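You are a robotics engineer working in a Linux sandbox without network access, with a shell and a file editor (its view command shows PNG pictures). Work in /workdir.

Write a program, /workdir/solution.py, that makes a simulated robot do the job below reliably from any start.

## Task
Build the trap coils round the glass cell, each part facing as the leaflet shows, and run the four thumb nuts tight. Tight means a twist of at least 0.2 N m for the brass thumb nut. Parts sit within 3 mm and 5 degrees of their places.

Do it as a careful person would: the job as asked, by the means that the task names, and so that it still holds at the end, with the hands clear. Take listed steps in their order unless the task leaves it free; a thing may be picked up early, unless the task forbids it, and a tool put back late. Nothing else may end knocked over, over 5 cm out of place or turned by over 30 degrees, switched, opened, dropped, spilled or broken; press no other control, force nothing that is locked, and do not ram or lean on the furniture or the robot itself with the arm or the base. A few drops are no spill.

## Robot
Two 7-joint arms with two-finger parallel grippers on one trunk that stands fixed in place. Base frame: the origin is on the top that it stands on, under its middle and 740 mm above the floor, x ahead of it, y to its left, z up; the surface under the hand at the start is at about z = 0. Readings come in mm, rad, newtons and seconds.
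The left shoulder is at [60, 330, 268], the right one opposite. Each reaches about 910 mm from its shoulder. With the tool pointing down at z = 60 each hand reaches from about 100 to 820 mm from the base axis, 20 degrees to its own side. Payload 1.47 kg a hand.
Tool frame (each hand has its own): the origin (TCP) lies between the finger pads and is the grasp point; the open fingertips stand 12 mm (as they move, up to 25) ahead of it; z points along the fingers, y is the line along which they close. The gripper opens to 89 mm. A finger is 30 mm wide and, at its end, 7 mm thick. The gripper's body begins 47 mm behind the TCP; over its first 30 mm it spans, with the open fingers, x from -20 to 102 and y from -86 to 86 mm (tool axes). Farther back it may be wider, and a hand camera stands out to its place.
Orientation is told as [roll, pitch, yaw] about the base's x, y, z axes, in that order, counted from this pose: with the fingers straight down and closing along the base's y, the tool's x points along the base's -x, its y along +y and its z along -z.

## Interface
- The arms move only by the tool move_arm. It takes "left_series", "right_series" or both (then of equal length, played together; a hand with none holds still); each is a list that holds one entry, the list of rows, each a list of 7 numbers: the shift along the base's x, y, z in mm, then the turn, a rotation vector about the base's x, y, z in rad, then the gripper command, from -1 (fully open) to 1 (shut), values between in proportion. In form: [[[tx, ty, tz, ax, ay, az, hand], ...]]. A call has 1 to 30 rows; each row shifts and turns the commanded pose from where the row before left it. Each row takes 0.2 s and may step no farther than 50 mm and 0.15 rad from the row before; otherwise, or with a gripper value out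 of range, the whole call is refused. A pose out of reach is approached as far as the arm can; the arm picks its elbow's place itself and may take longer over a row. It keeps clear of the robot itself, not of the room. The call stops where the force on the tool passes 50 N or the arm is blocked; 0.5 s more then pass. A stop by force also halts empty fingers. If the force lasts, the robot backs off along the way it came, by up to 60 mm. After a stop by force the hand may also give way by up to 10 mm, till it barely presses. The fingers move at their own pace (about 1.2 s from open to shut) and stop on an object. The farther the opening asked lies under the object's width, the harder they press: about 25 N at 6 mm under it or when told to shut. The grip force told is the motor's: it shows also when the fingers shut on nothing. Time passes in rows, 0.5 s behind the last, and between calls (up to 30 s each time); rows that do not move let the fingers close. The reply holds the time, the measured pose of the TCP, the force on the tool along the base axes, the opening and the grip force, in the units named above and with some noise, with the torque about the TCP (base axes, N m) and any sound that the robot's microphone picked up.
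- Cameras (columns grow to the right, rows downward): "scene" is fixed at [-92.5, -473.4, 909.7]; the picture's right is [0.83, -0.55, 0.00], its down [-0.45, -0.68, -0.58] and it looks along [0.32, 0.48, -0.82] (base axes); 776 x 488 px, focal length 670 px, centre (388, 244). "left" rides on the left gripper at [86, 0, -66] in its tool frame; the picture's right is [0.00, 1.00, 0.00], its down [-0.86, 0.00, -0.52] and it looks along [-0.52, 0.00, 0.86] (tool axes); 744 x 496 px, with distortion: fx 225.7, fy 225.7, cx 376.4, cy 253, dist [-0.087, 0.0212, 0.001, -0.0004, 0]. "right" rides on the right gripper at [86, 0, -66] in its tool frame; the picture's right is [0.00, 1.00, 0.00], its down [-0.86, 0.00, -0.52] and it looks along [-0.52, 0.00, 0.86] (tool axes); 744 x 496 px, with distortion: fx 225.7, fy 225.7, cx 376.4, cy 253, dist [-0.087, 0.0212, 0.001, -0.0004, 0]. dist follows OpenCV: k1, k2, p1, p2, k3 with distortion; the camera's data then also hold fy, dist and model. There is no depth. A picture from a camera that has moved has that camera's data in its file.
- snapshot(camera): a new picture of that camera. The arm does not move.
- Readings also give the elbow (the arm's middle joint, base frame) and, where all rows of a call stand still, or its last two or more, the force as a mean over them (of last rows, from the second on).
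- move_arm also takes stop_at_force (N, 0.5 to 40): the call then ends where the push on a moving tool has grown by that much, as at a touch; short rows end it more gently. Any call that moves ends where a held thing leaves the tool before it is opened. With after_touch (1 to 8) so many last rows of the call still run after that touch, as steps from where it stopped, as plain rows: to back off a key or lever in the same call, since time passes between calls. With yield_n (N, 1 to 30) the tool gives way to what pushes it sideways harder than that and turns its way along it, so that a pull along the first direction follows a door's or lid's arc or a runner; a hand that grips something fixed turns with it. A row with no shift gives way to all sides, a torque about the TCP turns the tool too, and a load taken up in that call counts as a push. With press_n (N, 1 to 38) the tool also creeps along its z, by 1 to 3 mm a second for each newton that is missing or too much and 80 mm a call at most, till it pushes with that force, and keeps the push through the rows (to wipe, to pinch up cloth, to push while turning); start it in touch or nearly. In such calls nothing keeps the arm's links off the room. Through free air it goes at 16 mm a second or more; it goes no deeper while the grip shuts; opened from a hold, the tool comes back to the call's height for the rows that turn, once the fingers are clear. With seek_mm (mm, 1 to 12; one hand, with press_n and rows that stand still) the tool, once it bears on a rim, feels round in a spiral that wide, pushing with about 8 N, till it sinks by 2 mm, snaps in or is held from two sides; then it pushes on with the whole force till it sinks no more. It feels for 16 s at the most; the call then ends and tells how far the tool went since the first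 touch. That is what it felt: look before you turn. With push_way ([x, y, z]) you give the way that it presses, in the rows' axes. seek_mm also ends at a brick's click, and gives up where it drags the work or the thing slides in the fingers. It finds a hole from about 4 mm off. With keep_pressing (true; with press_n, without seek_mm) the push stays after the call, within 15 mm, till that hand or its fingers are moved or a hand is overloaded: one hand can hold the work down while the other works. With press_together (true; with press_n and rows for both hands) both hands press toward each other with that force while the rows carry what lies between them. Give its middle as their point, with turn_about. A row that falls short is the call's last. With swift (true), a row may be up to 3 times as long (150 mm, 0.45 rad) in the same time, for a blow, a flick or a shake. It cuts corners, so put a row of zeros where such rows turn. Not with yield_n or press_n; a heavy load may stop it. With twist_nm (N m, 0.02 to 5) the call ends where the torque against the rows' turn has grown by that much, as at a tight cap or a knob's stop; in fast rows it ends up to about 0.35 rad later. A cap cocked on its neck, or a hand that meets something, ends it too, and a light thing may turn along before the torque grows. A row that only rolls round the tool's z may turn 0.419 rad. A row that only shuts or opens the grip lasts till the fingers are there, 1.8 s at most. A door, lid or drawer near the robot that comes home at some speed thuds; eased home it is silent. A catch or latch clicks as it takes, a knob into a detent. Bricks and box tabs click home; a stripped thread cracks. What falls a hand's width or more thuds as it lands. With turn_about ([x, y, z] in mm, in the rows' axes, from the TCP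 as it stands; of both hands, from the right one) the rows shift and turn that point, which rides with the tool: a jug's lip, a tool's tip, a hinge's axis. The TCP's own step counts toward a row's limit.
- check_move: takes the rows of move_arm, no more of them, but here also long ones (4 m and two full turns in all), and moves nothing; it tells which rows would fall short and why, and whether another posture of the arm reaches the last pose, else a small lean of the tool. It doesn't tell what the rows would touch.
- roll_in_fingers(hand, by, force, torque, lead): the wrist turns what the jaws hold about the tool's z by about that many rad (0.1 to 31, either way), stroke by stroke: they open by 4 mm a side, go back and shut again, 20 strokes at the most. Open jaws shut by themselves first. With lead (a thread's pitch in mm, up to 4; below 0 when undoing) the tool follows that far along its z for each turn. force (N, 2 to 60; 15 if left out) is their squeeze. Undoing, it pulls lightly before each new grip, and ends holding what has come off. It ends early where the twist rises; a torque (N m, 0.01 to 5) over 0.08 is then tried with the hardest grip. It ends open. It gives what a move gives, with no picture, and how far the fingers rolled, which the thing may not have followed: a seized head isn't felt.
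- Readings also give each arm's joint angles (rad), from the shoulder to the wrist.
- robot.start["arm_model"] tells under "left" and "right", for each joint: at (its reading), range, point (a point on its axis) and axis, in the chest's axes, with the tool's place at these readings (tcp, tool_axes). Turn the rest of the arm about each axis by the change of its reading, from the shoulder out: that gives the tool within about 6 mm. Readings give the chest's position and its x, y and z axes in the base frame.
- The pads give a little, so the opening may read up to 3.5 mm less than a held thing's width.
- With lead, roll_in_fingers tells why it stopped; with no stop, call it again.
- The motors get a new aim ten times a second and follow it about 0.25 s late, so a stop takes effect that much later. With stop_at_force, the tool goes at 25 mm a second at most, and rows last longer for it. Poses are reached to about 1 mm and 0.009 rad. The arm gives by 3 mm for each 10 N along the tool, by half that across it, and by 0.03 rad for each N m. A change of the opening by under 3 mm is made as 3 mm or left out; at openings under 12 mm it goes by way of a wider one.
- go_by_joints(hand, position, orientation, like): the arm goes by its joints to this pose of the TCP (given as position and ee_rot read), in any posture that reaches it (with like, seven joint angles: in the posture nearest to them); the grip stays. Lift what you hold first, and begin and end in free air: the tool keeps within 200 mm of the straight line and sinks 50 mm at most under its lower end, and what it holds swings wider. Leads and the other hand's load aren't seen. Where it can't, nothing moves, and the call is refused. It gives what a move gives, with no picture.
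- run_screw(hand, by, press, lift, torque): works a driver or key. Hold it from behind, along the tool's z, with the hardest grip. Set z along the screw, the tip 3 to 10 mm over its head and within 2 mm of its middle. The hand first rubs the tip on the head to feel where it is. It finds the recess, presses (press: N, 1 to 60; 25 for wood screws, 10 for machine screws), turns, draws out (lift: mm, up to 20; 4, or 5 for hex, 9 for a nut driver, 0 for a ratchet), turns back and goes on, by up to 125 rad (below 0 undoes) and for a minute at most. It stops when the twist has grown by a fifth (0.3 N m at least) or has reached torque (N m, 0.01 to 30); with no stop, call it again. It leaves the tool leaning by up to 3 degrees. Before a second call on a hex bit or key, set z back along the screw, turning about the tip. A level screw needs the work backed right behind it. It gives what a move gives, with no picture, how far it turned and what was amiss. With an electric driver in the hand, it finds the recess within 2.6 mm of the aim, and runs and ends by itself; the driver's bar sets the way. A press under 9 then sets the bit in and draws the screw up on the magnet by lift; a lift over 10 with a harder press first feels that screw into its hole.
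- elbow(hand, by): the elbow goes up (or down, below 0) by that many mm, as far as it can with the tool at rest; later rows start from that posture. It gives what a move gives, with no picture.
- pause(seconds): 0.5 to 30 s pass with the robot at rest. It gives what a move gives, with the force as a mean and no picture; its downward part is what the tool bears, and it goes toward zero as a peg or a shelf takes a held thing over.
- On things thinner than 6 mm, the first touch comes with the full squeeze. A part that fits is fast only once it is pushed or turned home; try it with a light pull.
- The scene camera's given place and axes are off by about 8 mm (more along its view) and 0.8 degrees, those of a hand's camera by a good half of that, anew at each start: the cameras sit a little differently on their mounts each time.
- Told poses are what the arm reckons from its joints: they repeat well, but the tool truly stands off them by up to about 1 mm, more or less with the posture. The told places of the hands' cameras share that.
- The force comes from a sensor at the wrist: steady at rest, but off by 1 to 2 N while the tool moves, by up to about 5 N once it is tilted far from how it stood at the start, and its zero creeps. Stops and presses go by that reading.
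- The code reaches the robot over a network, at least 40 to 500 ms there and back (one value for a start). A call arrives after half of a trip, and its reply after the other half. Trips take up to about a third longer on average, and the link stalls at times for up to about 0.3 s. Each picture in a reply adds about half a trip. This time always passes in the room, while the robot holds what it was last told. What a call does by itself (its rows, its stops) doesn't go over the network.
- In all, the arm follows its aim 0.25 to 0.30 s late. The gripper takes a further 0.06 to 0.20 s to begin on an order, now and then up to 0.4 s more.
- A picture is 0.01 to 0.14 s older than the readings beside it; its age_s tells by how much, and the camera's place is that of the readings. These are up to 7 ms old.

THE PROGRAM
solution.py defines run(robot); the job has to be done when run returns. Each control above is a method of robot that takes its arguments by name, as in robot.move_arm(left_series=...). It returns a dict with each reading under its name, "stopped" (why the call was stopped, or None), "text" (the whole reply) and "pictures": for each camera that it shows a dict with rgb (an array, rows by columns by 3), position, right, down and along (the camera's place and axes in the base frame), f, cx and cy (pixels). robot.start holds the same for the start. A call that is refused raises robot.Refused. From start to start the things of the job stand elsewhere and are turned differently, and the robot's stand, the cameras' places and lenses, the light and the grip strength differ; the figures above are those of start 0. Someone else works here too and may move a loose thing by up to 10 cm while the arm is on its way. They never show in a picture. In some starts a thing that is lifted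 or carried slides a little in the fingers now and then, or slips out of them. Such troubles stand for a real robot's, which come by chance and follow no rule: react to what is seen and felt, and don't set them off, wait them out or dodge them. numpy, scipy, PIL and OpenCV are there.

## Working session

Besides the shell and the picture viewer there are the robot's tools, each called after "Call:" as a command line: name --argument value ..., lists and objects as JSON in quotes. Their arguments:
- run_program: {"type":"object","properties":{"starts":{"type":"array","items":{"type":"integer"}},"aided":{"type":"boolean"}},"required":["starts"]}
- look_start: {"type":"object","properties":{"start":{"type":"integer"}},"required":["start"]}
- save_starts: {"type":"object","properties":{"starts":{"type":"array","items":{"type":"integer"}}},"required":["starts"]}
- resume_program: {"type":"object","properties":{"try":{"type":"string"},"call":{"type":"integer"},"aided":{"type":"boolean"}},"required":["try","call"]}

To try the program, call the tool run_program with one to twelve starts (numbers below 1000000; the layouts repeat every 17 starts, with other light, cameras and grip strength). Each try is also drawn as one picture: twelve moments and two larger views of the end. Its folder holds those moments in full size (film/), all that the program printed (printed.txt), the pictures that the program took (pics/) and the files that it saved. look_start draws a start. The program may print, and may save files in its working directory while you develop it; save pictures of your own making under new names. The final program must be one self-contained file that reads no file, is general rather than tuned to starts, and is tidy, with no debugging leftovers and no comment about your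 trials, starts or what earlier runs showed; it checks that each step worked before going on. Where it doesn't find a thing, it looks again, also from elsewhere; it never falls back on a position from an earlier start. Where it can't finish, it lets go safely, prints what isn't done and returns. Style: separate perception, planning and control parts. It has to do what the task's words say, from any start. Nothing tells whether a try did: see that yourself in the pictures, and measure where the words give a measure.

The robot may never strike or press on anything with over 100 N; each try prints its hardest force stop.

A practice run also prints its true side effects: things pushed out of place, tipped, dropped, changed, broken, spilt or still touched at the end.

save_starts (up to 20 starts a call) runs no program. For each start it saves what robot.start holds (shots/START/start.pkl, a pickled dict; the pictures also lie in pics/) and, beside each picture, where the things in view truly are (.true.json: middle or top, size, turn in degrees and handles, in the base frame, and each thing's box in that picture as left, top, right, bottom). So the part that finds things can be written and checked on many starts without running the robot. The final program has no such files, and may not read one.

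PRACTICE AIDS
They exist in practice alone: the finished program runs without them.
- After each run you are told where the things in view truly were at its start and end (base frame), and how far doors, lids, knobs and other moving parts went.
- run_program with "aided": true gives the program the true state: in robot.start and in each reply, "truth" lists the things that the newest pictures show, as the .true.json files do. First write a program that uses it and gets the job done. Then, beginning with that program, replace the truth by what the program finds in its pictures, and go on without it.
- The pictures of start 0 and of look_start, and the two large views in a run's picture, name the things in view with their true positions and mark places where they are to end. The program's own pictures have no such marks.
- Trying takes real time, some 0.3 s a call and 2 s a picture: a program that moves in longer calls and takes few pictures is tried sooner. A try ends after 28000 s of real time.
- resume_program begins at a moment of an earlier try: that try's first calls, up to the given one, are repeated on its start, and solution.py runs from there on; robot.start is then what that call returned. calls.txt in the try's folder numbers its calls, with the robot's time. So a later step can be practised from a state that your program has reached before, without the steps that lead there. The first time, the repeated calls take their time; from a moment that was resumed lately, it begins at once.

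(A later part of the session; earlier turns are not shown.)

```bash
cd /workdir; cat dev/p2.py
```

```text
# =============================================================================================
# Perception: pictures, outlines and fits
# =============================================================================================

def ramp(values, zero, one):
    return np.clip((values - zero) / (one - zero), 0.0, 1.0)


# How much a tone looks like each surface. A tone is log(red / green), log(green / blue) and
# log brightness, all taken against the grey of the table in the same picture.
LIKENESS = {
    "red": lambda u, v, b: ramp(u - np.abs(v), 0.15, 0.5),
    "blue": lambda u, v, b: ramp(np.minimum(-u, -v), 0.12, 0.3),
    "green": lambda u, v, b: ramp(np.minimum(-u, v), 0.05, 0.25),
    "copper": lambda u, v, b: ramp(np.minimum(2 * u, v), 0.08, 0.26) * ramp(u - v, 0.5, 0.25),
    "brass": lambda u, v, b: ramp(v - 0.8 * np.abs(u), 0.06, 0.24) * ramp(u, -0.25, -0.1),
    "rod": lambda u, v, b: ramp(u + v, 0.05, 0.4),
    "barb": lambda u, v, b: ramp(u + v - 0.5 * np.minimum(b, 0), 0.0, 0.6),
    "glass": lambda u, v, b: ramp(-u, 0.02, 0.12) * ramp(np.abs(v), 0.35, 0.2),
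    "black": lambda u, v, b: ramp(b, 0.2, -1.2) * ramp(np.hypot(u, v), 0.45, 0.2),
    "hole": lambda u, v, b: ramp(b, 0.6, -1.8),
    "peg": lambda u, v, b: ramp(b, 0.7, -0.3),
    "white": lambda u, v, b: ramp(b, -0.1, 0.4) * ramp(np.hypot(u, v), 0.3, 0.18),
    "paper": lambda u, v, b: ramp(b, -0.5, 0.5),
    "grey": lambda u, v, b: ramp(np.hypot(u, v), 0.22, 0.12),
}

Edges = namedtuple("Edges", "points slopes misses strength contrast colours")


class Camera:
    """A hand camera.

    Its correction is the pose that it truly has within the told one; its shift brings what its
    arm reckons into line with what the other arm does.
    """

    def __init__(self):
        self.correction = Pose()
        self.shift = np.zeros(3)


class View:
    """One picture of a hand camera, taken with the tool at this pose and opening."""

    def __init__(self, picture, camera, tool, opening):
        axes = np.stack([picture[key] for key in ("right", "down", "along")], 1)
        self.told = Pose(picture["position"], Rotation.from_matrix(axes).as_matrix())
        self.camera, self.tool = camera, tool
        self.focal = np.array([picture["f"], picture.get("fy", picture["f"])], float)
        self.centre = np.array([picture["cx"], picture["cy"]], float)
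        self.distortion = [float(k) for k in picture.get("dist", [0.0] * 5)]
        self.image = cv2.GaussianBlur(np.asarray(picture["rgb"], np.float32), (0, 0), 0.6)
        self.free = self._free_of_hand(tool, opening)
        self.grey = self._table_grey()

    @property
    def pose(self):
        return (self.told @ self.camera.correction).shifted(self.camera.shift)

    def _pixels(self, points):
        depth = np.maximum(points[..., 2], 1e-3)
        x, y = np.clip(points[..., 0] / depth, -3, 3), np.clip(points[..., 1] / depth, -3, 3)
        k1, k2, p1, p2, k3 = self.distortion
        r2 = x * x + y * y
        scale = 1 + r2 * (k1 + r2 * (k2 + r2 * k3))
        u = x * scale + 2 * p1 * x * y + p2 * (r2 + 2 * x * x)
        v = y * scale + p1 * (r2 + 2 * y * y) + 2 * p2 * x * y
        return np.stack([u, v], -1) * self.focal + self.centre

    def project(self, points):
        return self._pixels(self.pose.local(points))

    def _free_of_hand(self, tool, opening):
        free = np.zeros(self.image.shape[:2], np.uint8)
        free[4:-4, 4:-4] = 1
        for box in finger_boxes(opening) + PALM_BOXES[:1]:
            pixels = self.project((tool @ box.pose).apply(box.surface(15.0)))
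            cv2.fillConvexPoly(free, cv2.convexHull(pixels.astype(np.int32)), 0)
        return cv2.erode(free, np.ones((5, 5), np.uint8))

    def _table_grey(self):
        x, y = np.meshgrid(np.arange(100, 500, 10.0), np.arange(-520, 520, 10.0))
        pixels = self.project(np.stack([x, y, 0 * x], -1))
        colours = self.sample(pixels)[self.shows(pixels)]
        return np.median(colours if len(colours) > 100 else self.image[self.free > 0], axis=0)

    def shows(self, pixels):
        column = np.clip(pixels[..., 0], 0, self.free.shape[1] - 1).astype(int)
        row = np.clip(pixels[..., 1], 0, self.free.shape[0] - 1).astype(int)
        return self.free[row, column] > 0

    def sample(self, pixels, mode=cv2.INTER_LINEAR):
        return cv2.remap(self.image, pixels.astype(np.float32), None, mode,
                         borderMode=cv2.BORDER_REPLICATE)

    def tones(self, colours):
        logs = np.log((np.maximum(colours, 0) + 8) / (self.grey + 8))
        red, green, blue = logs[..., 0], logs[..., 1], logs[..., 2]
        return red - green, green - blue, (red + green + blue) / 3


def hidden_by(things, eye, points):
    """Which of the points lie behind one of the things."""
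    hidden = np.zeros(len(points), bool)
    target = points.mean(axis=0)
    spread, way = np.linalg.norm(points - target, axis=1).max(), target - eye
    for thing in things:
        share = np.clip((thing.middle - eye) @ way / (way @ way), 0, 1)
        if np.linalg.norm(eye + share * way - thing.middle) < thing.kind.size + spread:
            for shape in thing.kind.shapes:
                pose = thing.pose @ shape.pose
                hidden |= shape.entry(pose.local(eye), (points - eye) @ pose.R) < 0.995
    return hidden


def outline(thing, view, others, cues):
    """The visible outline of a thing: points, the outward normal there, and the colours.

    It is that of the exact shapes, or with cues that of the shapes that are only cues.
    """
    shapes = thing.kind.shapes
    eye = thing.pose.local(view.pose.t)
    step = 2.5 * np.linalg.norm(eye - thing.kind.middle) / view.focal[0]
    points, normals, colours = [], [], []
    for shape in shapes:
        if shape.colour and shape.exact != cues:
            spots, along, outward = shape.outline(shape.pose.local(eye), step)
            across = unit(np.cross(spots - shape.pose.local(eye), along))
            across *= np.sign(np.sum(across * outward, axis=1, keepdims=True))
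            points.append(shape.pose.apply(spots))
            normals.append(across @ shape.pose.R.T)
            colours += [shape.colour] * len(spots)
    points, normals, colours = np.vstack(points), np.vstack(normals), np.array(colours)
    keep = view.shows(view.project(thing.pose.apply(points)))
    ways = points + 0.3 * normals - eye
    for shape in shapes:
        entry = shape.entry(shape.pose.local(eye), ways @ shape.pose.R)
        keep &= np.where(colours == shape.colour, np.isinf(entry), entry > 0.995)
    points, normals = thing.pose.apply(points[keep]), normals[keep] @ thing.pose.R.T
    others = [other for other in others if other is not thing]
    seen = ~hidden_by(others, view.pose.t, points) if len(points) else np.zeros(0, bool)
    return points[seen], normals[seen], colours[keep][seen]


def trace(thing, view, others, reach, cues=False):
    """Looks for the picture's edge within about reach pixels of each point of the outline.

    misses tell how far outward it lies, slopes how the outline moves with the point (pixels
    per mm), and contrast how much more the inside looks like the thing than the outside.
    """
    points, normals, colours = outline(thing, view, others, cues)
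    if not len(points):
        return Edges(points, points, *[np.zeros(0)] * 3, colours)
    pixels = view.project(points)
    jacobian = np.stack([view.project(points + 0.1 * axis) - pixels for axis in np.eye(3)], 2) * 10
    along = np.einsum("nij,nj->ni", jacobian, np.cross(points - view.pose.t, normals))
    across = unit(along[:, ::-1] * [1, -1])
    across *= np.sign(np.einsum("ni,nij,nj->n", across, jacobian, normals))[:, None]
    slopes = np.einsum("ni,nij->nj", across, jacobian)

    stride = 0.25 if reach < 2 else 0.5
    near, far = round(0.5 / stride), round(1.5 / stride)
    offsets = stride * np.arange(-round(2.5 * reach / stride) - far,
                                 round(2.5 * reach / stride) + far + 1)
    profiles = view.sample(pixels[:, None] + offsets[:, None] * across[:, None], cv2.INTER_CUBIC)
    likeness = np.zeros(profiles.shape[:2])
    for colour in set(colours) & set(LIKENESS):
        likeness[colours == colour] = LIKENESS[colour](*view.tones(profiles[colours == colour]))
    contrast = likeness[:, :-2 * far] - likeness[:, 2 * far:]
    profiles, offsets = profiles[:, far - near:near - far], offsets[far:-far]
    steepness = np.linalg.norm(profiles[:, 2 * near:] - profiles[:, :-2 * near], axis=2)
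    before, middle, after = steepness[:, :-2], steepness[:, 1:-1], steepness[:, 2:]
    merit = middle * ((middle >= before) & (middle > after))
    merit *= np.maximum(contrast[:, 1:-1] + 0.15, 0.03) * np.exp(-0.5 * (offsets[1:-1] / reach) ** 2)
    best = np.arange(len(points)), merit.argmax(axis=1)
    bend = np.minimum(before[best] - 2 * middle[best] + after[best], -1e-6)
    misses = offsets[1:-1][best[1]] + stride * np.clip((before - after)[best] / bend / 2, -1, 1)
    strength = ramp(middle[best], 3, 10) * (merit[best] > 0)
    return Edges(points, slopes, misses, strength, contrast[:, len(offsets) // 2], colours)


def robust_step(rows, misses, weights, spread, so_far, reach):
    """The step that best explains the misses, where all steps together stay within spread."""
    rows = rows * spread
    prior = np.divide(so_far, spread, out=np.zeros(len(spread)), where=spread > 0)
    step = np.zeros(len(spread))
    for scale in (1.5, 0.8, 0.5, 0.4):
        trust = weights / (1 + ((misses - rows @ step) / (scale * reach)) ** 2)
        step = np.linalg.solve(rows.T @ (rows * trust[:, None]) + np.eye(len(spread)),
                               rows.T @ (trust * misses) - prior)
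    return step * spread


def motion_rows(edges, pivot, axes):
    """How the outline moves with a shift along these axes and a turn about them at pivot."""
    return np.hstack([edges.slopes @ axes, np.cross(edges.points - pivot, edges.slopes) @ axes])


# How far a fit may move a thing: shifts along x, y and z, then turns about them.
ON_LEVEL = (20, 20, 0, 0, 0, 0.3)
ANY_LEVEL = (20, 20, 8, 0, 0, 0.3)
ANY_WAY = (20, 20, 8, 0.3, 0.3, 0.3)


def fit(thing, views, others, spread, reaches=(4, 2.5, 1.5, 1, 1), axes=np.eye(3)):
    """Moves the thing until its outline lies on the edges in the pictures."""
    spread, so_far = np.array(spread, float), np.zeros(6)
    for reach in reaches:
        traces = [trace(thing, view, others, reach) for view in views]
        rows = np.vstack([motion_rows(edges, thing.middle, axes) for edges in traces])
        step = robust_step(rows, np.concatenate([edges.misses for edges in traces]),
                           np.concatenate([edges.strength for edges in traces]),
                           spread, so_far, reach)
        thing.pose = thing.pose.turned(axes @ step[3:], thing.middle).shifted(axes @ step[:3])
        so_far += step


def match(thing, views, others):
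    """The share of the thing's visible outline that the pictures bear out, and its length."""
    marks = []
    for view in views:
        edges = trace(thing, view, others, 1.5)
        coloured = np.where(edges.colours == "steel", 1.0, 0.4 + ramp(edges.contrast, 0, 0.35) * 0.6)
        marks.append(edges.strength * coloured * np.exp(-0.5 * (edges.misses / 0.7) ** 2))
    marks = np.concatenate(marks)
    return float(marks.sum()) / (len(marks) + 5), len(marks)


def refit(thing, views, others, tight, loose, axes=np.eye(3)):
    """The thing fitted within the tight spread, unless the loose one is clearly better."""
    others = [other for other in others if other is not thing]
    near, far = Thing(thing.kind, thing.pose), Thing(thing.kind, thing.pose)
    fit(near, views, others, tight, (2.5, 1.5, 1, 1), axes)
    fit(far, views, others, loose, (10, 7, 4, 2.5, 1.5, 1, 1), axes)
    near_match, far_match = match(near, views, others)[0], match(far, views, others)[0]
    return (far, far_match) if far_match > near_match + 0.12 else (near, near_match)


def nearest_views(point, views, count):
    """The views that show this point from nearest."""
    showing = [view for view in views if view.shows(view.project(point))]
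    return sorted(showing, key=lambda view: np.linalg.norm(view.pose.t - point))[:count]


def calibrate(camera, views, things, others, reaches):
    """Finds how the camera sits on its mount, along with the places of the things."""
    spread = np.array([5, 5, 5, 0.012, 0.012, 0.012] + [*ON_LEVEL] * len(things), float)
    so_far = np.zeros(len(spread))
    so_far[:6] = [*camera.correction.t, *spin_of(camera.correction.R)]
    for reach in reaches:
        rows, traces = [], []
        for index, thing in enumerate(things, 1):
            for view in nearest_views(thing.middle, views, len(views)):
                edges = trace(thing, view, others, reach)
                block = np.zeros((len(edges.points), len(spread)))
                block[:, :6] = -motion_rows(edges, view.pose.t, view.pose.R)
                block[:, 6 * index:6 * index + 6] = motion_rows(edges, thing.middle, np.eye(3))
                rows.append(block)
                traces.append(edges)
        if not traces:
            return
        step = robust_step(np.vstack(rows), np.concatenate([edges.misses for edges in traces]),
                           np.concatenate([edges.strength for edges in traces]),
                           spread, so_far, reach)
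        so_far += step
        camera.correction = camera.correction @ Pose(step[:3], spin(step[3:6]))
        for thing, move in zip(things, step[6:].reshape(-1, 6)):
            thing.pose = thing.pose.turned(move[3:], thing.middle).shifted(move[:3])



def reading_offset(views):
    """How far the tool stands, level, off its reading, where the camera's told place is right."""
    rows = np.vstack([np.hstack([view.tool.R, np.eye(3)[:, :2]]) for view in views])
    gaps = np.concatenate([view.told.t - view.tool.t for view in views])
    return np.append(np.linalg.lstsq(rows, gaps, rcond=None)[0][3:], 0.0)
```

```bash
cd /workdir; cat dev/p3.py
```

```text
# =============================================================================================
# Perception: finding things
# =============================================================================================

TABLE = (-90.0, 700.0, -760.0, 760.0)


class FloorPlan:
    """The views laid over each other on level planes; what lies in a plane shows sharply."""

    GRAIN = 2.0

    def __init__(self, views, region=TABLE):
        self.views = views
        self.x, self.y = np.meshgrid(np.arange(region[0], region[1], self.GRAIN),
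                                     np.arange(region[2], region[3], self.GRAIN), indexing="ij")
        spots = np.stack([self.x, self.y, np.full_like(self.x, 20.0)], -1).reshape(-1, 3)
        self.unblocked = [~hidden_by([Thing(ROBOT_BODY, Pose())], view.pose.t, spots)
                          .reshape(self.x.shape) for view in views]
        self.planes = {}

    def _plane(self, height):
        if height not in self.planes:
            points = np.stack([self.x, self.y, np.full_like(self.x, height)], -1)
            layers, total = [], np.zeros(self.x.shape, np.float32)
            for view, unblocked in zip(self.views, self.unblocked):
                pixels = view.project(points)
                ways = points - view.pose.t
                far = np.linalg.norm(ways, axis=-1)
                weight = ramp(-ways[..., 2] / far, 0.45, 0.8) * (350 / far) ** 2
                weight *= view.shows(pixels) & unblocked
                shown = weight > 0
                tones = [tone.astype(np.float16) for tone in view.tones(view.sample(pixels)[shown])]
                layers.append((shown, weight[shown].astype(np.float16), tones))
                total += weight
            self.planes[height] = layers, total
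        return self.planes[height]

    def layer(self, colour, height):
        """How much each spot of the plane at this height looks like that surface."""
        layers, total = self._plane(height)
        likeness = np.zeros(self.x.shape, np.float32)
        for shown, weight, tones in layers:
            likeness[shown] += weight * LIKENESS[colour](*[t.astype(np.float32) for t in tones])
        return likeness / (total + 0.05)

    def mean(self, layer, inside, extent):
        """The mean of the layer, round each spot, over the offsets for which inside(x, y) holds."""
        steps = self.GRAIN * np.arange(-math.ceil(extent / self.GRAIN),
                                       math.ceil(extent / self.GRAIN) + 1)
        kernel = inside(*np.meshgrid(steps, steps, indexing="ij")).astype(np.float32)
        return cv2.filter2D(layer, -1, kernel / kernel.sum(), borderType=cv2.BORDER_REPLICATE)

    def band(self, layer, inner, outer):
        return self.mean(layer, lambda x, y: (np.hypot(x, y) >= inner) & (np.hypot(x, y) <= outer),
                         outer)

    def value(self, layer, points):
        points = np.asarray(points)
        i = np.round((points[..., 0] - self.x[0, 0]) / self.GRAIN).astype(int)
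        j = np.round((points[..., 1] - self.y[0, 0]) / self.GRAIN).astype(int)
        return layer[np.clip(i, 0, layer.shape[0] - 1), np.clip(j, 0, layer.shape[1] - 1)]

    def peaks(self, score, least, apart, count):
        """The best spots of a score that lie on the grey table, as (x, y, 0)."""
        on_table = cv2.blur(self.layer("grey", 8), (71, 71)) > 0.3
        score, found = score * on_table, []
        while len(found) < count and score.max() > least:
            index = np.unravel_index(score.argmax(), score.shape)
            found.append(np.array([self.x[index], self.y[index], 0.0]))
            score = np.where(np.hypot(self.x - found[-1][0], self.y - found[-1][1]) < apart, 0, score)
        return found


def best_fit(guesses, views, others, spread, reaches=(4, 2.5, 1.5, 1), keep=2):
    """Fits the likeliest of the guesses and returns the best one with its match."""
    views = nearest_views(guesses[0].middle, views, 5)
    if not views:
        return guesses[0], 0.0
    if len(guesses) > keep:
        for guess in guesses:
            fit(guess, views, others, spread, reaches[:2])
        guesses = sorted(guesses, key=lambda guess: -match(guess, views, others)[0])[:keep]
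    for guess in guesses:
        fit(guess, views, others, spread, reaches)
    return max(((guess, match(guess, views, others)[0]) for guess in guesses), key=lambda g: g[1])


def ring_guesses(plan, kind):
    """Rings by their colour and bore; the ears give the turn, to within a quarter."""
    layer = plan.layer(kind.shapes[0].colour, 8 if kind is PLATE else 18)
    score = plan.band(layer, 22, 40) - 0.5 * plan.band(layer, 0, 10) - plan.band(layer, 68, 76)
    guesses = []
    for spot in plan.peaks(score, 0.4, 80, 4):
        around = (plan.x - spot[0]) + 1j * (plan.y - spot[1])
        ears = (np.abs(around) > 49) & (np.abs(around) < 66)
        phase = np.angle(np.sum(layer[ears] * np.exp(4j * np.angle(around[ears]))))
        guesses.append(Thing(kind, Pose(spot, about_z((phase - math.pi) / 4))))
    return guesses


def faced(thing, turns, views, others):
    """The thing, in that one of so many like-looking turns at which its cues are seen."""
    cue = thing.kind.shapes[-1].colour
    views = nearest_views(thing.middle, views, 5)

    def shown(guess):
        traces = [trace(guess, view, others, 1, cues=True) for view in views]
        contrasts = [value for edges in traces for value in edges.contrast[edges.colours == cue]]
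        return sum(contrasts) / (len(contrasts) + 10)

    return max((Thing(thing.kind, thing.pose @ Pose(R=about_z(k * TURN / turns)))
                for k in range(turns)), key=shown)


def find_rings(plan, kind, others):
    found = [best_fit([guess], plan.views, others, ON_LEVEL) for guess in ring_guesses(plan, kind)]
    return [(faced(ring, 4, plan.views, others), quality) for ring, quality in found]


def find_stands(plan, others):
    """The stand by its black cradle and the four rods beside it."""
    black = plan.layer("black", 48)
    cradles = plan.band(black, 0, 16) - plan.band(black, 38, 50)
    columns = np.minimum(plan.layer("rod", 75), plan.layer("rod", 100))
    rods = cv2.dilate(plan.band(columns, 0, 3) - plan.band(columns, 7, 12), np.ones((3, 3)))
    shifts = np.stack(np.meshgrid(*[np.arange(-14, 15, 2.0)] * 2, [0.0]), -1).reshape(-1, 3)
    feet = np.array([(x, y, 0.0) for x, y in RODS])
    guesses = []
    for spot in plan.peaks(cradles, 0.1, 30, 8):
        for yaw in np.arange(0, TURN, 0.035):
            centres = spot + shifts - about_z(yaw) @ [0, 74.5, 0]
            seen = plan.value(rods, centres[:, None] + feet @ about_z(yaw).T)
            score = np.sqrt(np.maximum(seen, 0)).mean(axis=1) + plan.value(cradles, spot + shifts)
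            guesses.append((score.max(), Pose(centres[score.argmax()], about_z(yaw))))
    if not guesses:
        return []
    pose = max(guesses, key=lambda guess: guess[0])[1]
    return [best_fit([Thing(STAND, pose)], plan.views, others, ON_LEVEL, (2.5, 1.5, 1, 1))]


def find_cells(plan, others):
    """The cell by its green knob; the tint of the glass tells which way it points."""
    green, glass = plan.layer("green", 48), plan.layer("glass", 18)
    body = np.array([(x, y, 0.0) for x in (-6, 0, 6) for y in range(-96, -36, 4)])
    found = []
    for spot in plan.peaks(plan.band(green, 0, 8) - plan.band(green, 17, 24), 0.25, 30, 3):
        turns = [about_z(yaw) for yaw in np.arange(0, TURN, 0.04)]
        turn = max(turns, key=lambda R: plan.value(glass, spot + body @ R.T).mean())
        guess = Thing(CELL, Pose(spot - turn @ CELL.shapes[0].pose.t * [1, 1, 0], turn))
        found.append(best_fit([guess], plan.views, others, ON_LEVEL))
    return found


def find_boards(plan, others):
    white = plan.layer("white", 8)
    scores = []
    yaws = np.arange(0, math.pi, math.pi / 30)
    for yaw in yaws:
        def out(x, y, c=math.cos(yaw), s=math.sin(yaw)):
            return np.maximum(np.abs(c * x + s * y) - 52, np.abs(c * y - s * x) - 105)
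        scores.append(plan.mean(white, lambda x, y: out(x, y) < 0, 120)
                      - plan.mean(white, lambda x, y: np.abs(out(x, y) - 8) < 6, 135))
    found = []
    for spot in plan.peaks(np.max(scores, axis=0), 0.25, 100, 3):
        yaw = yaws[np.argmax([plan.value(score, spot) for score in scores])]
        if not covered(spot, others):
            board, quality = best_fit([Thing(BOARD, Pose(spot, about_z(yaw)))], plan.views, others,
                                      ON_LEVEL, (6, 4, 2.5, 1.5, 1))
            found.append((faced(board, 2, plan.views, others), quality))
    return found


def find_leaflets(plan, others):
    """The leaflet by its foot: a long straight step from the table up to brighter paper."""
    paper = plan.layer("paper", 0)
    scores = []
    yaws = np.arange(-0.3, 0.301, 0.0125)
    step = np.clip(cv2.Sobel(cv2.GaussianBlur(paper, (0, 0), 1.0), -1, 0, 1) / 8, -0.02, 0.03)
    for yaw in yaws:
        def foot(x, y, c=math.cos(yaw), s=math.sin(yaw)):
            return (np.abs(c * x + s * y) <= 1.5) & (np.abs(c * y - s * x) < 210)
        scores.append(plan.mean(step, foot, 215))
    found = []
    for spot in plan.peaks(np.max(scores, axis=0) * (plan.x > 300), 0.006, 15, 1):
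        yaw = yaws[np.argmax([plan.value(score, spot) for score in scores])]
        guesses = [Thing(LEAFLET, Pose(spot, about_z(yaw)) @ Pose((0, aside, 0)))
                   for aside in (-30, -15, 0, 15, 30)]
        found.append(best_fit(guesses, plan.views, others, ON_LEVEL, (6, 4, 2.5, 1.5)))
    return found


def resting(kind, middle, tilt, heading, floor):
    """A thing with its middle over that spot, tilted toward heading and resting on floor."""
    turn = about_z(heading) @ spin([0, tilt, 0])
    origin = middle - turn @ kind.middle
    origin[2] = floor - (kind.points @ turn[2]).min()
    return Thing(kind, Pose(origin, turn))


def floors(spot, others):
    """The heights on which a thing at this spot may stand."""
    boards = [other for other in others if other.kind is BOARD]
    margins = [(np.abs(board.pose.local(spot)) - BOARD.shapes[0].half)[:2].max() for board in boards]
    if margins and abs(min(margins)) > 10:
        return [BOARD_TOP if min(margins) < 0 else 0.0]
    return [0.0, BOARD_TOP]


NUT_ON_RIM = 0.75


def lie_of(kind, spot, views, others, tilts, enough):
    """Fits a spacer or a nut at this spot: upright if that matches, else in the other tilts."""
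    upright = [resting(kind, spot, 0.0, 0.0, floor) for floor in floors(spot, others)]
    best = best_fit(upright, views, others, ON_LEVEL)
    for tilt in tilts if best[1] < enough else ():
        headings = np.arange(8) * TURN / 8 if tilt < math.pi else [0.0]
        guesses = [resting(kind, spot, tilt, heading, floor)
                   for heading in headings for floor in floors(spot, others)]
        thing, quality = best_fit(guesses, views, others, (20, 20, 0.5, 0.01, 0.01, 0.4))
        if quality - 0.05 > best[1]:
            best = thing, quality - 0.05
    return best


def find_nuts(plan, others):
    brass = plan.layer("brass", 18)
    spots = plan.peaks(plan.band(brass, 0, 11) - plan.band(brass, 20, 28), 0.2, 22, 9)
    return [lie_of(NUT, spot, plan.views, others, (NUT_ON_RIM,), 0.7)
            for spot in spots if not covered(spot, others)]


def find_spacers(plan, others):
    """Standing spacers as dark columns through three planes, lying ones as dark bars."""
    layers = [plan.layer("black", height) for height in (18, 32, 48)]
    columns = np.min([plan.band(layer, 0, 6) - plan.band(layer, 14, 22) for layer in layers], axis=0)
    found = [lie_of(SPACER, spot, plan.views, others, (), 0)
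             for spot in plan.peaks(columns, 0.12, 14, 12) if not covered(spot, others)]
    others = others + [thing for thing, quality in found if quality > GOOD_MATCH]
    low, scores = plan.layer("black", 8), []
    yaws = np.arange(0, math.pi, math.pi / 16)
    for yaw in yaws:
        def out(x, y, c=math.cos(yaw), s=math.sin(yaw)):
            return np.maximum(np.abs(c * x + s * y) - 29, np.abs(c * y - s * x) - 8)
        scores.append(plan.mean(low, lambda x, y: out(x, y) < -1, 32)
                      - plan.mean(low, lambda x, y: np.abs(out(x, y) - 8) < 3, 45))
    for spot in plan.peaks(np.max(scores, axis=0), 0.22, 16, 10):
        yaw = yaws[np.argmax([plan.value(score, spot) for score in scores])]
        if not covered(spot, others):
            guesses = [resting(SPACER, spot, TURN / 4, yaw, floor) for floor in floors(spot, others)]
            found.append(best_fit(guesses, plan.views, others, (20, 20, 1, 0.03, 0.03, 0.3)))
    return found


def covered(spot, others):
    """Whether one of the things, other than the flat board, takes up this spot of the table."""
    for other in others:
        if other.kind is LEAFLET:
            ahead, aside, _ = other.pose.local(spot)
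            if ahead > 0 and abs(aside) < 210:
                return True
        elif other.kind is not BOARD and np.hypot(*(other.points - spot).T[:2]).min() < 4:
            return True
    return False


GOOD_MATCH, FAIR_MATCH, POOR_MATCH = 0.43, 0.35, 0.25
FINDERS = {
    LEAFLET: find_leaflets, BOARD: find_boards, STAND: find_stands,
    PLATE: lambda plan, others: find_rings(plan, PLATE, others),
    RED_COIL: lambda plan, others: find_rings(plan, RED_COIL, others),
    BLUE_COIL: lambda plan, others: find_rings(plan, BLUE_COIL, others),
    CELL: find_cells, SPACER: find_spacers, NUT: find_nuts,
}

STOCK = {LEAFLET: 1, BOARD: 1, STAND: 1, PLATE: 2, RED_COIL: 1, BLUE_COIL: 1, CELL: 1,
         SPACER: 4, NUT: 4}


class Scene:
    """Where everything is believed to be."""

    def __init__(self):
        self.body = Thing(ROBOT_BODY, Pose())
        self.loose = []
        self.mounted = []
        self.last_seen = []
        self.sought = []

    @property
    def things(self):
        return [self.body] + self.loose + self.mounted

    @property
    def obstacles(self):
        return self.things + [thing for thing in self.last_seen if self.missing(thing.kind)]

    @property
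    def stand(self):
        return next(iter(self.of(STAND)), None)

    def of(self, kind):
        return [thing for thing in self.loose if thing.kind is kind]

    def missing(self, kind):
        return STOCK[kind] - sum(thing.kind is kind for thing in self.things)

    def move_stand(self, pose):
        change = pose @ self.stand.pose.inverse()
        for thing in [self.stand] + self.mounted:
            thing.pose = change @ thing.pose

    def lose(self, thing):
        self.loose.remove(thing)
        self.last_seen.append(thing)

    def search(self, views, region=TABLE):
        """Adds the missing things that these views show."""
        plan = FloorPlan(views, region)
        for kind, finder in FINDERS.items():
            found = finder(plan, self.things) if self.missing(kind) else []
            for thing, quality in sorted(found, key=lambda item: -item[1]):
                twins = [other for other in self.things if other.kind is kind
                         and flat_distance(other.middle, thing.middle) < 12]
                if quality > GOOD_MATCH and self.missing(kind) and not twins:
                    self.loose.append(thing)
        self.last_seen = [thing for thing in self.last_seen if self.missing(thing.kind)]

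    def review(self, view, spot):
        """Updates the parts round this spot from a close view, and loses those that have gone."""
        for thing in list(self.loose):
            away = flat_distance(thing.middle, spot)
            if thing.kind not in (LEAFLET, STAND, BOARD) and away < 160:
                others = [other for other in self.things if other is not thing]
                guess, quality = best_fit([Thing(thing.kind, thing.pose)], [view], others,
                                          (4, 4, 0, 0, 0, 0.1), (5, 3, 1.5, 1, 1))
                girth = 2 * thing.kind.size * view.focal[0] / np.linalg.norm(thing.middle - view.pose.t)
                if quality > FAIR_MATCH and away < 90:
                    thing.pose = guess.pose
                elif away < 1 or (quality < POOR_MATCH and match(guess, [view], others)[1] > girth / 2):
                    self.lose(thing)
```

```bash
cd /workdir; cat dev/p4.py dev/p5.py
```

```text
# =============================================================================================
# Planning
# =============================================================================================

# The leaflet's steps: each part's seat in the stand's frame, and the height of its underside
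# where it first meets the rods or the cradle.
Step = namedtuple("Step", "kind seat entry")
STEPS = ([Step(PLATE, Pose((0, 0, BASE_TOP)), ROD_TOP), Step(RED_COIL, Pose((0, 0, 29)), ROD_TOP),
          Step(CELL, Pose((0, 74.4, 49)), 54.0)]
         + [Step(SPACER, Pose((x, y, 33.5)), ROD_TOP) for x, y in RODS]
         + [Step(BLUE_COIL, Pose((0, 0, 78)), ROD_TOP - 14.2), Step(PLATE, Pose((0, 0, 97)), ROD_TOP)]
         + [Step(NUT, Pose((x, y, 110.5)), ROD_TOP) for x, y in RODS])
ROUND = (SPACER, NUT)
TRAVEL_HEIGHT = 135.0

# The opening that the fingers read on a part, and the one with which they come and go.
Jaws = namedtuple("Jaws", "width opening")
JAWS = {PLATE: Jaws(30.5, 41.0), RED_COIL: Jaws(30.7, 41.0), BLUE_COIL: Jaws(30.7, 41.0),
        CELL: Jaws(30.0, 42.0), SPACER: Jaws(15.2, 27.0), NUT: Jaws(25.2, 37.0)}

# A way to hold a part: the tool's pose in the part's frame, and how awkward that is.
Hold = namedtuple("Hold", "tool cost")
# A way to move a part: the tool's pose in its frame, for taking it and for letting it go.
Move = namedtuple("Move", "arm thing hold pick put seats")


@lru_cache(maxsize=None)
def holds(kind):
    """Rings are taken by their wall with one finger in the bore, the rest across their body."""
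    def pads_on(spot, heading, lean=0.0, aside=0.0, depth=0.0):
        turn = about_z(heading) @ spin([0, lean, 0]) @ DOWNWARD
        return Pose(spot - turn @ [aside, 0, fingertip(JAWS[kind].width) - depth], turn)

    quarter = TURN / 4
    if kind in RINGS:
        sides = (quarter, -quarter, 0.0 if kind is PLATE else math.pi)
        tips = {0.0: 1.6, 0.17: 4.2} if kind is PLATE else {0.0: 2.5, 0.17: 11.0}
        return [Hold(pads_on(about_z(side + aside) @ [27, 0, tips[abs(lean)]], side + aside + way, lean),
                     12 * abs(lean) + 6 * abs(aside))
                for side, aside, way, lean
                in product(sides, (0.0, 0.15, -0.15), (quarter, -quarter), (0.0, 0.17, -0.17))]
    height, headings, depths, asides = {
        CELL: (19.0, (quarter, -quarter), (9, 7, 5), (0,)),
        SPACER: (45.0, (0,), (7, 5.5, 4), (0, 4, -4, 8, -8, 11, -11)),
        NUT: (10.5, (0,), (7, 5.5, 4), (0, 4, -4, 8, -8, 11, -11))}[kind]
    return [Hold(pads_on(height * UP, heading, lean, aside, depth),
                 3 * abs(lean) + 0.1 * abs(aside) + 0.2 * (depths[0] - depth))
            for heading, lean, aside, depth
            in product(headings, np.radians(np.arange(-60, 61, 15)), asides, depths)]


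def faces(kind, pose):
    """The poses of a part that can't be told from this one."""
    if kind not in ROUND:
        return [pose]
    ends = [pose]
    if kind is SPACER and pose.tilt > 1:
        ends.append(pose @ Pose().turned([0, math.pi, 0], kind.middle))
    return [end @ Pose(R=about_z(k * TURN / 24)) for end in ends for k in range(24)]


@lru_cache(maxsize=None)
def hand_points(opening, closed):
    """Points on the hand, in the tool frame, as it closes from the one opening to the other."""
    fine = finger_boxes(opening) + finger_boxes(closed)[::4]
    coarse = PALM_BOXES + CAMERA_BOXES + [WRIST_TUBE]
    return np.vstack([shape.pose.apply(shape.surface(step))
                      for shapes, step in ((fine, 5.0), (coarse, 9.0)) for shape in shapes])


class Relief:
    """How high the things stand over each spot of the table, and within margins round it."""

    GRAIN = 2.0
    CORNER = np.array([-400.0, -1000.0])
    CELLS = (700, 1000)
    MARGINS = (2, 4, 8, 16)

    def __init__(self, things, spared=None):
        """What stands right under the spared point is left out: the rod that a part goes on."""
        heights = np.zeros(self.CELLS, np.float32)
        points = np.vstack([thing.points for thing in things])
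        if spared is not None:
            points = points[np.hypot(*(points - spared).T[:2]) > 3.5]
        np.maximum.at(heights, self._cells(points), points[:, 2])
        self.layers = []
        for margin in self.MARGINS:
            steps = np.arange(-margin, margin + 1, self.GRAIN)
            disc = np.hypot(*np.meshgrid(steps, steps)) < margin + 1
            self.layers.append(cv2.dilate(heights, disc.astype(np.uint8)))
        self.room = cv2.distanceTransform((heights == 0).astype(np.uint8), cv2.DIST_L2, 5)

    def _cells(self, points):
        cells = np.rint((points[:, :2] - self.CORNER) / self.GRAIN).astype(int)
        return tuple(np.clip(cells[:, axis], 0, self.CELLS[axis] - 1) for axis in (0, 1))

    def clearance(self, points, above=1.0):
        """The widest margin that these points keep from all that reaches up to them, or 0."""
        cells, kept = self._cells(points), 0
        for margin, layer in zip(self.MARGINS, self.layers):
            if (points[:, 2] < layer[cells] + above).any():
                break
            kept = margin
        return kept

    def room_at(self, spots):
        """How far the table is bare round each spot."""
        return self.room[self._cells(spots)] * self.GRAIN


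class Arm:
    """Where an arm reaches and how it swings.

    Its polar coordinates are the wrist's radius and bearing from the shoulder, the height of
    the TCP, the tool's roll and pitch, and its twist: the yaw counted from that bearing. The
    last joint ends its travel at twists of 0 and one turn.
    """

    WRIST = 247.0
    CRANK = 76.0
    JOINT = Tube(0, 0, 48, -45, 45).surface(12.0)

    def __init__(self, side):
        self.side = side
        self.shoulder = np.array([60.0, 330.0 * side, 268.0])

    def polar(self, tool, twist=math.pi):
        x, y, _ = tool.t - self.WRIST * tool.axis - self.shoulder
        roll, pitch, yaw = Rotation.from_matrix(tool.R @ DOWNWARD).as_euler("xyz")
        bearing = math.atan2(y, x)
        return np.array([math.hypot(x, y), bearing, tool.t[2], roll, pitch,
                         twist + wrap(yaw - bearing - twist)])

    def tool_at(self, polar):
        radius, bearing, height, roll, pitch, twist = polar
        turn = Rotation.from_euler("xyz", [roll, pitch, bearing + twist]).as_matrix() @ DOWNWARD
        x, y, _ = self.shoulder + about_z(bearing)[:, 0] * radius + self.WRIST * turn[:, 2]
        return Pose((x, y, height), turn)

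    def joint(self, tool):
        """Where the forearm ends."""
        wrist = tool.t - self.WRIST * tool.axis
        inward = self.shoulder - wrist
        return wrist + self.CRANK * unit(inward - inward @ tool.axis * tool.axis)

    def stretch(self, tool):
        return np.linalg.norm(self.joint(tool) - self.shoulder)

    def clearance(self, tool, points, relief, above=1.0):
        return relief.clearance(np.vstack([tool.apply(points), self.joint(tool) + self.JOINT]), above)

    def cost(self, tool, points, relief):
        """How awkward it is to come straight down to this pose; infinite where it can't be done."""
        lean, stretch = math.pi - tool.tilt, self.stretch(tool)
        if lean > 1.1 or abs(tool.R[2, 1]) > 0.2 or not 104 < stretch < 640:
            return math.inf
        twist = abs(self.polar(tool)[5] - math.pi)
        clearance = self.clearance(tool, points, relief) if twist < math.pi - 0.2 else 0
        return ({0: math.inf, 2: 4.0, 4: 1.5, 8: 0.3, 16: 0.0}[clearance] + 1.5 * lean
                + 0.05 * twist ** 2 + 3 * ramp(twist, 2.6, 2.95)
                + ramp(stretch, 140, 104) + ramp(stretch, 500, 640))

    def route(self, start, twist, goal, points, relief):
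        """Poses from start to goal that swing round the shoulder clear of all things, or None."""
        first, last = self.polar(start, twist), self.polar(goal)
        change = np.abs(last - first)
        length = math.hypot(change[0], change[1] * max(first[0], last[0]), change[2])
        shares = np.linspace(0, 1, 2 + int(max(length / 40, (change[1] + change[3:].sum()) / 0.14)))
        hump = np.sqrt(np.maximum(np.sin(math.pi * shares), 0))[:, None]
        enough = min(self.clearance(pose, points, relief, 8) for pose in (start, goal))
        detours = sorted(product((0, 50, 100, 160, -60), (0, 50, 110, 180)),
                         key=lambda detour: abs(detour[0]) + detour[1])
        for wanted, (inward, rise) in product((16, 8, 4), detours):
            polars = first + shares[:, None] * (last - first) + hump * [-inward, 0, rise, 0, 0, 0]
            poses = [self.tool_at(polar) for polar in polars[1:]]
            if all(100 < self.stretch(pose) < 645
                   and self.clearance(pose, points, relief, 8) >= min(wanted, enough)
                   for pose in poses[:-1]):
                return poses
        return None


def raised(tool, points, height=TRAVEL_HEIGHT):
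    """The pose straight above this one at which none of the points is under that height."""
    return tool.shifted(max(height - tool.apply(points)[:, 2].min(), 0) * UP)


def thinned(route, most):
    """At most so many poses of a route, with its last one."""
    return route[::-math.ceil(len(route) / most)][::-1]


def aligned(tool, load, pose):
    """The tool's pose, near this one, that brings its load to that pose, or a like-looking one."""
    part = tool @ load.pose
    if load.kind in ROUND:
        turn = unit(np.cross(part.axis, UP)) * part.tilt
    else:
        turn = spin_of(pose.R @ part.R.T)
    return tool.turned(turn, part.t).shifted(pose.t - part.t)


def mountable(kind, tool):
    """Whether a part that is held so, by the tool in its frame, can go straight to its seat."""
    return kind is not NUT or (tool.tilt > math.pi - 0.07 and flat_distance(tool.t, (0, 0)) < 2)


class Planner:
    """Chooses how to take a part and where to put it.

    A part goes to its seat if it can. If not, it is stood on a bare spot to be taken anew.
    """

    RELAY_COST = 4.0

    def __init__(self, arms, scene, step):
        self.arms, self.scene, self.kind = arms, scene, step.kind
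        self.seat = scene.stand.pose @ step.seat
        jaws = JAWS[step.kind]
        self.points = hand_points(jaws.opening, jaws.width)
        self.seat_relief = Relief(scene.obstacles, spared=self.seat.t)

    def relief_without(self, thing):
        return Relief([other for other in self.scene.obstacles if other is not thing])

    def ranked(self, arm, tool, poses, relief):
        """The tool's poses on a part in one of these poses, with their costs, best first."""
        tools = [pose @ tool for pose in poses]
        costs = [arm.cost(tool, self.points, relief) for tool in tools]
        return [(costs[k], tools[k]) for k in np.argsort(costs) if costs[k] < math.inf]

    def bare_spots(self, near, relief):
        """Poses on the bare table, not far from this point, in which to stand the part."""
        x, y = np.meshgrid(np.arange(150, 480, 15.0), np.arange(-450, 451, 15.0))
        spots = np.stack([x, y, 0 * x], -1).reshape(-1, 3)
        room = relief.room_at(spots) - np.hypot(*self.kind.points.T[:2]).max()
        spans = np.array([np.hypot(*(spots - arm.shoulder).T[:2]) for arm in self.arms])
        cost = (np.hypot(*(spots - near).T[:2]) / 300 + 4 * ramp(room, 70, 10)
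                + 2 * ramp(spans.min(axis=0), 270, 190))
        cost[(room < 10) | (spans.min(axis=0) < 190)] = math.inf
        poses = []
        while len(poses) < 6 * 12 and cost.min() < math.inf:
            spot = spots[cost.argmin()]
            poses += [Pose(spot, about_z(k * TURN / 12)) for k in range(12)]
            cost[np.linalg.norm(spots - spot, axis=1) < 70] = math.inf
        return poses

    def seats(self, arm, tool):
        if not mountable(self.kind, tool):
            return []
        return self.ranked(arm, tool, faces(self.kind, self.seat), self.seat_relief)

    def relays(self, arm, tool, spots, relief):
        ranks = [[(cost + 0.3 * k / 12, put) for cost, put
                  in self.ranked(arm, tool, spots[k:k + 12], relief)] for k in range(0, len(spots), 12)]
        return sorted((rank for spot in ranks for rank in spot), key=lambda rank: rank[0])

    def moves(self, things):
        """The ways to take one of these parts and be rid of it again, best first."""
        queue, order = [], count()
        for thing in things:
            relief = self.relief_without(thing)
            spots = self.bare_spots(thing.middle, relief)
            for arm, hold, relay in product(self.arms, holds(self.kind), (False, True)):
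                if relay or thing.pose.tilt < 0.1:
                    task = arm, thing, hold.tool, spots if relay else None, relief
                    queue.append((hold.cost + relay * self.RELAY_COST, next(order), task))
        heapq.heapify(queue)
        while queue:
            cost, _, task = heapq.heappop(queue)
            if isinstance(task, Move):
                yield task
                continue
            arm, thing, tool, spots, relief = task
            picks = self.ranked(arm, tool, faces(self.kind, thing.pose), relief)
            if picks:
                puts = self.relays(arm, tool, spots, relief) if spots else self.seats(arm, tool)
                for rank, ((pick_cost, pick), (put_cost, put)) in enumerate(product(picks[:4], puts[:1])):
                    heapq.heappush(queue, (cost + pick_cost + put_cost + 0.5 * rank, next(order),
                                           Move(arm, thing, tool, pick, put, not spots)))

# =============================================================================================
# Control: one hand
# =============================================================================================

class Setback(Exception):
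    """A step went wrong in a way that another attempt may mend."""


def rows_between(start, poses, opening, step, turn_step):
    """The rows that lead from start through these poses."""
    rows, command = [], float(np.clip(1 - 2 * opening / FULL_OPENING, -1, 1))
    for pose in poses:
        shift, turn = pose.t - start.t, spin_of(pose.R @ start.R.T)
        parts = max(1, math.ceil(max(np.linalg.norm(shift) / step, np.linalg.norm(turn) / turn_step)))
        rows += [[*map(float, shift / parts), *map(float, turn / parts), command]] * parts
        start = pose
    return rows


class Hand:
    """One arm with its gripper and camera. Its load is a Thing placed in the tool frame."""

    def __init__(self, robot, name):
        self.robot, self.name = robot, name
        self.arm, self.camera = Arm(1 if name == "left" else -1), Camera()
        self.offset = np.zeros(3)
        self.load = None
        self._read(robot.start)
        self.aim, self.asked = self.tool, self.opening

    def _read(self, reply):
        def value(key):
            return reply[f"{self.name}_{key}"]

        turn = Rotation.from_euler("xyz", value("ee_rot")).as_matrix() @ DOWNWARD
        self.tool = Pose(value("position") + self.offset, turn)
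        self.opening, self.force = value("gripper_width"), np.array(value("ft_force"))
        self.twist = math.pi + self.arm.side * value("joint angles")[6]
        self.stopped = reply.get("stopped")

    def correct_readings(self, by):
        self.offset = self.offset + by
        self.tool, self.aim = self.tool.shifted(by), self.aim.shifted(by)

    @property
    def holding(self):
        return self.load is not None and self.opening > JAWS[self.load.kind].width - 7

    @property
    def carried(self):
        return Thing(self.load.kind, self.tool @ self.load.pose)

    def points(self, opening=None):
        """Points on the hand and its load, in the tool frame, as it goes to that opening."""
        now = round(self.opening)
        points = hand_points(max(now, opening or 0), min(now, opening or now))
        return points if self.load is None else np.vstack([points, self.load.points])

    def follow(self, poses, step=48.0, **options):
        """Moves through the poses. Tells whether it got to the end without a stop."""
        rows = rows_between(self.aim, poses, self.asked, step, 0.148)
        for first in range(0, len(rows), 30):
            batch = rows[first:first + 30]
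            self._read(self.robot.move_arm(**{f"{self.name}_series": [batch]}, **options))
            for row in batch:
                self.aim = Pose(self.aim.t + row[:3], spin(row[3:6]) @ self.aim.R)
            astray = (np.linalg.norm(self.aim.t - self.tool.t) > 5
                      or np.linalg.norm(spin_of(self.aim.R @ self.tool.R.T)) > 0.05)
            if self.stopped or astray:
                self.aim = self.tool
                return False
        return True

    def shift(self, by, **options):
        return self.follow([self.aim.shifted(by)], **options)

    def lower(self, height, step=5.0, force=5.0):
        """Goes straight down to that height of the TCP. Tells whether it touched nothing."""
        return self.shift((height - self.aim.t[2]) * UP, step=step, stop_at_force=force)

    def grip(self, opening):
        self.asked = opening
        self.follow([self.aim])

    def settle(self, goal, keys, within=0.3):
        """Goes to a pose so closely that the key points, in the tool frame, are within so much.

        The joints stick a little, so each correction is made along with a dip from above.
        """
        self.follow([goal], step=5.0, stop_at_force=6.0)
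        for _ in range(6):
            misses = goal.apply(keys) - self.tool.apply(keys)
            if self.stopped or np.hypot(*misses.T[:2]).max() < within:
                break
            turn = 0.7 * spin_of(goal.R @ self.tool.R.T)
            aim = self.aim.turned(turn, self.tool.apply(keys).mean(axis=0))
            aim = aim.shifted(0.7 * misses.mean(axis=0) * [1, 1, 0])
            self.follow([aim.shifted(4 * UP), aim])
        return not self.stopped

    def look(self):
        self.follow([self.aim])
        picture = self.robot.snapshot(camera=self.name)["pictures"][self.name]
        return View(picture, self.camera, self.tool, self.opening)

    def reaches(self, poses, opening):
        """Asks the robot whether it can go through the poses, as far as one question allows."""
        rows = np.array(rows_between(self.aim, poses, opening, math.inf, math.inf))[:30]
        lengths, turns = [np.cumsum(np.linalg.norm(part, axis=1)) for part in np.hsplit(rows[:, :6], 2)]
        rows = rows[(lengths < 3900) & (turns < 1.95 * TURN)]
        answer = self.robot.check_move(**{f"{self.name}_series": [rows.tolist()]})
        return not any("fall short" in key for key in answer)

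    def roll(self, by, torque, lead):
        """Turns what is between the jaws, stroke by stroke. Tells how far, and whether it is tight."""
        reply = self.robot.roll_in_fingers(hand=self.name, by=by, force=15, torque=torque, lead=lead)
        self._read(reply)
        self.aim, self.asked, self.load = self.tool, self.opening, None
        return reply.get("fingers rolled", 0.0), "torque asked for" in (self.stopped or "")
```

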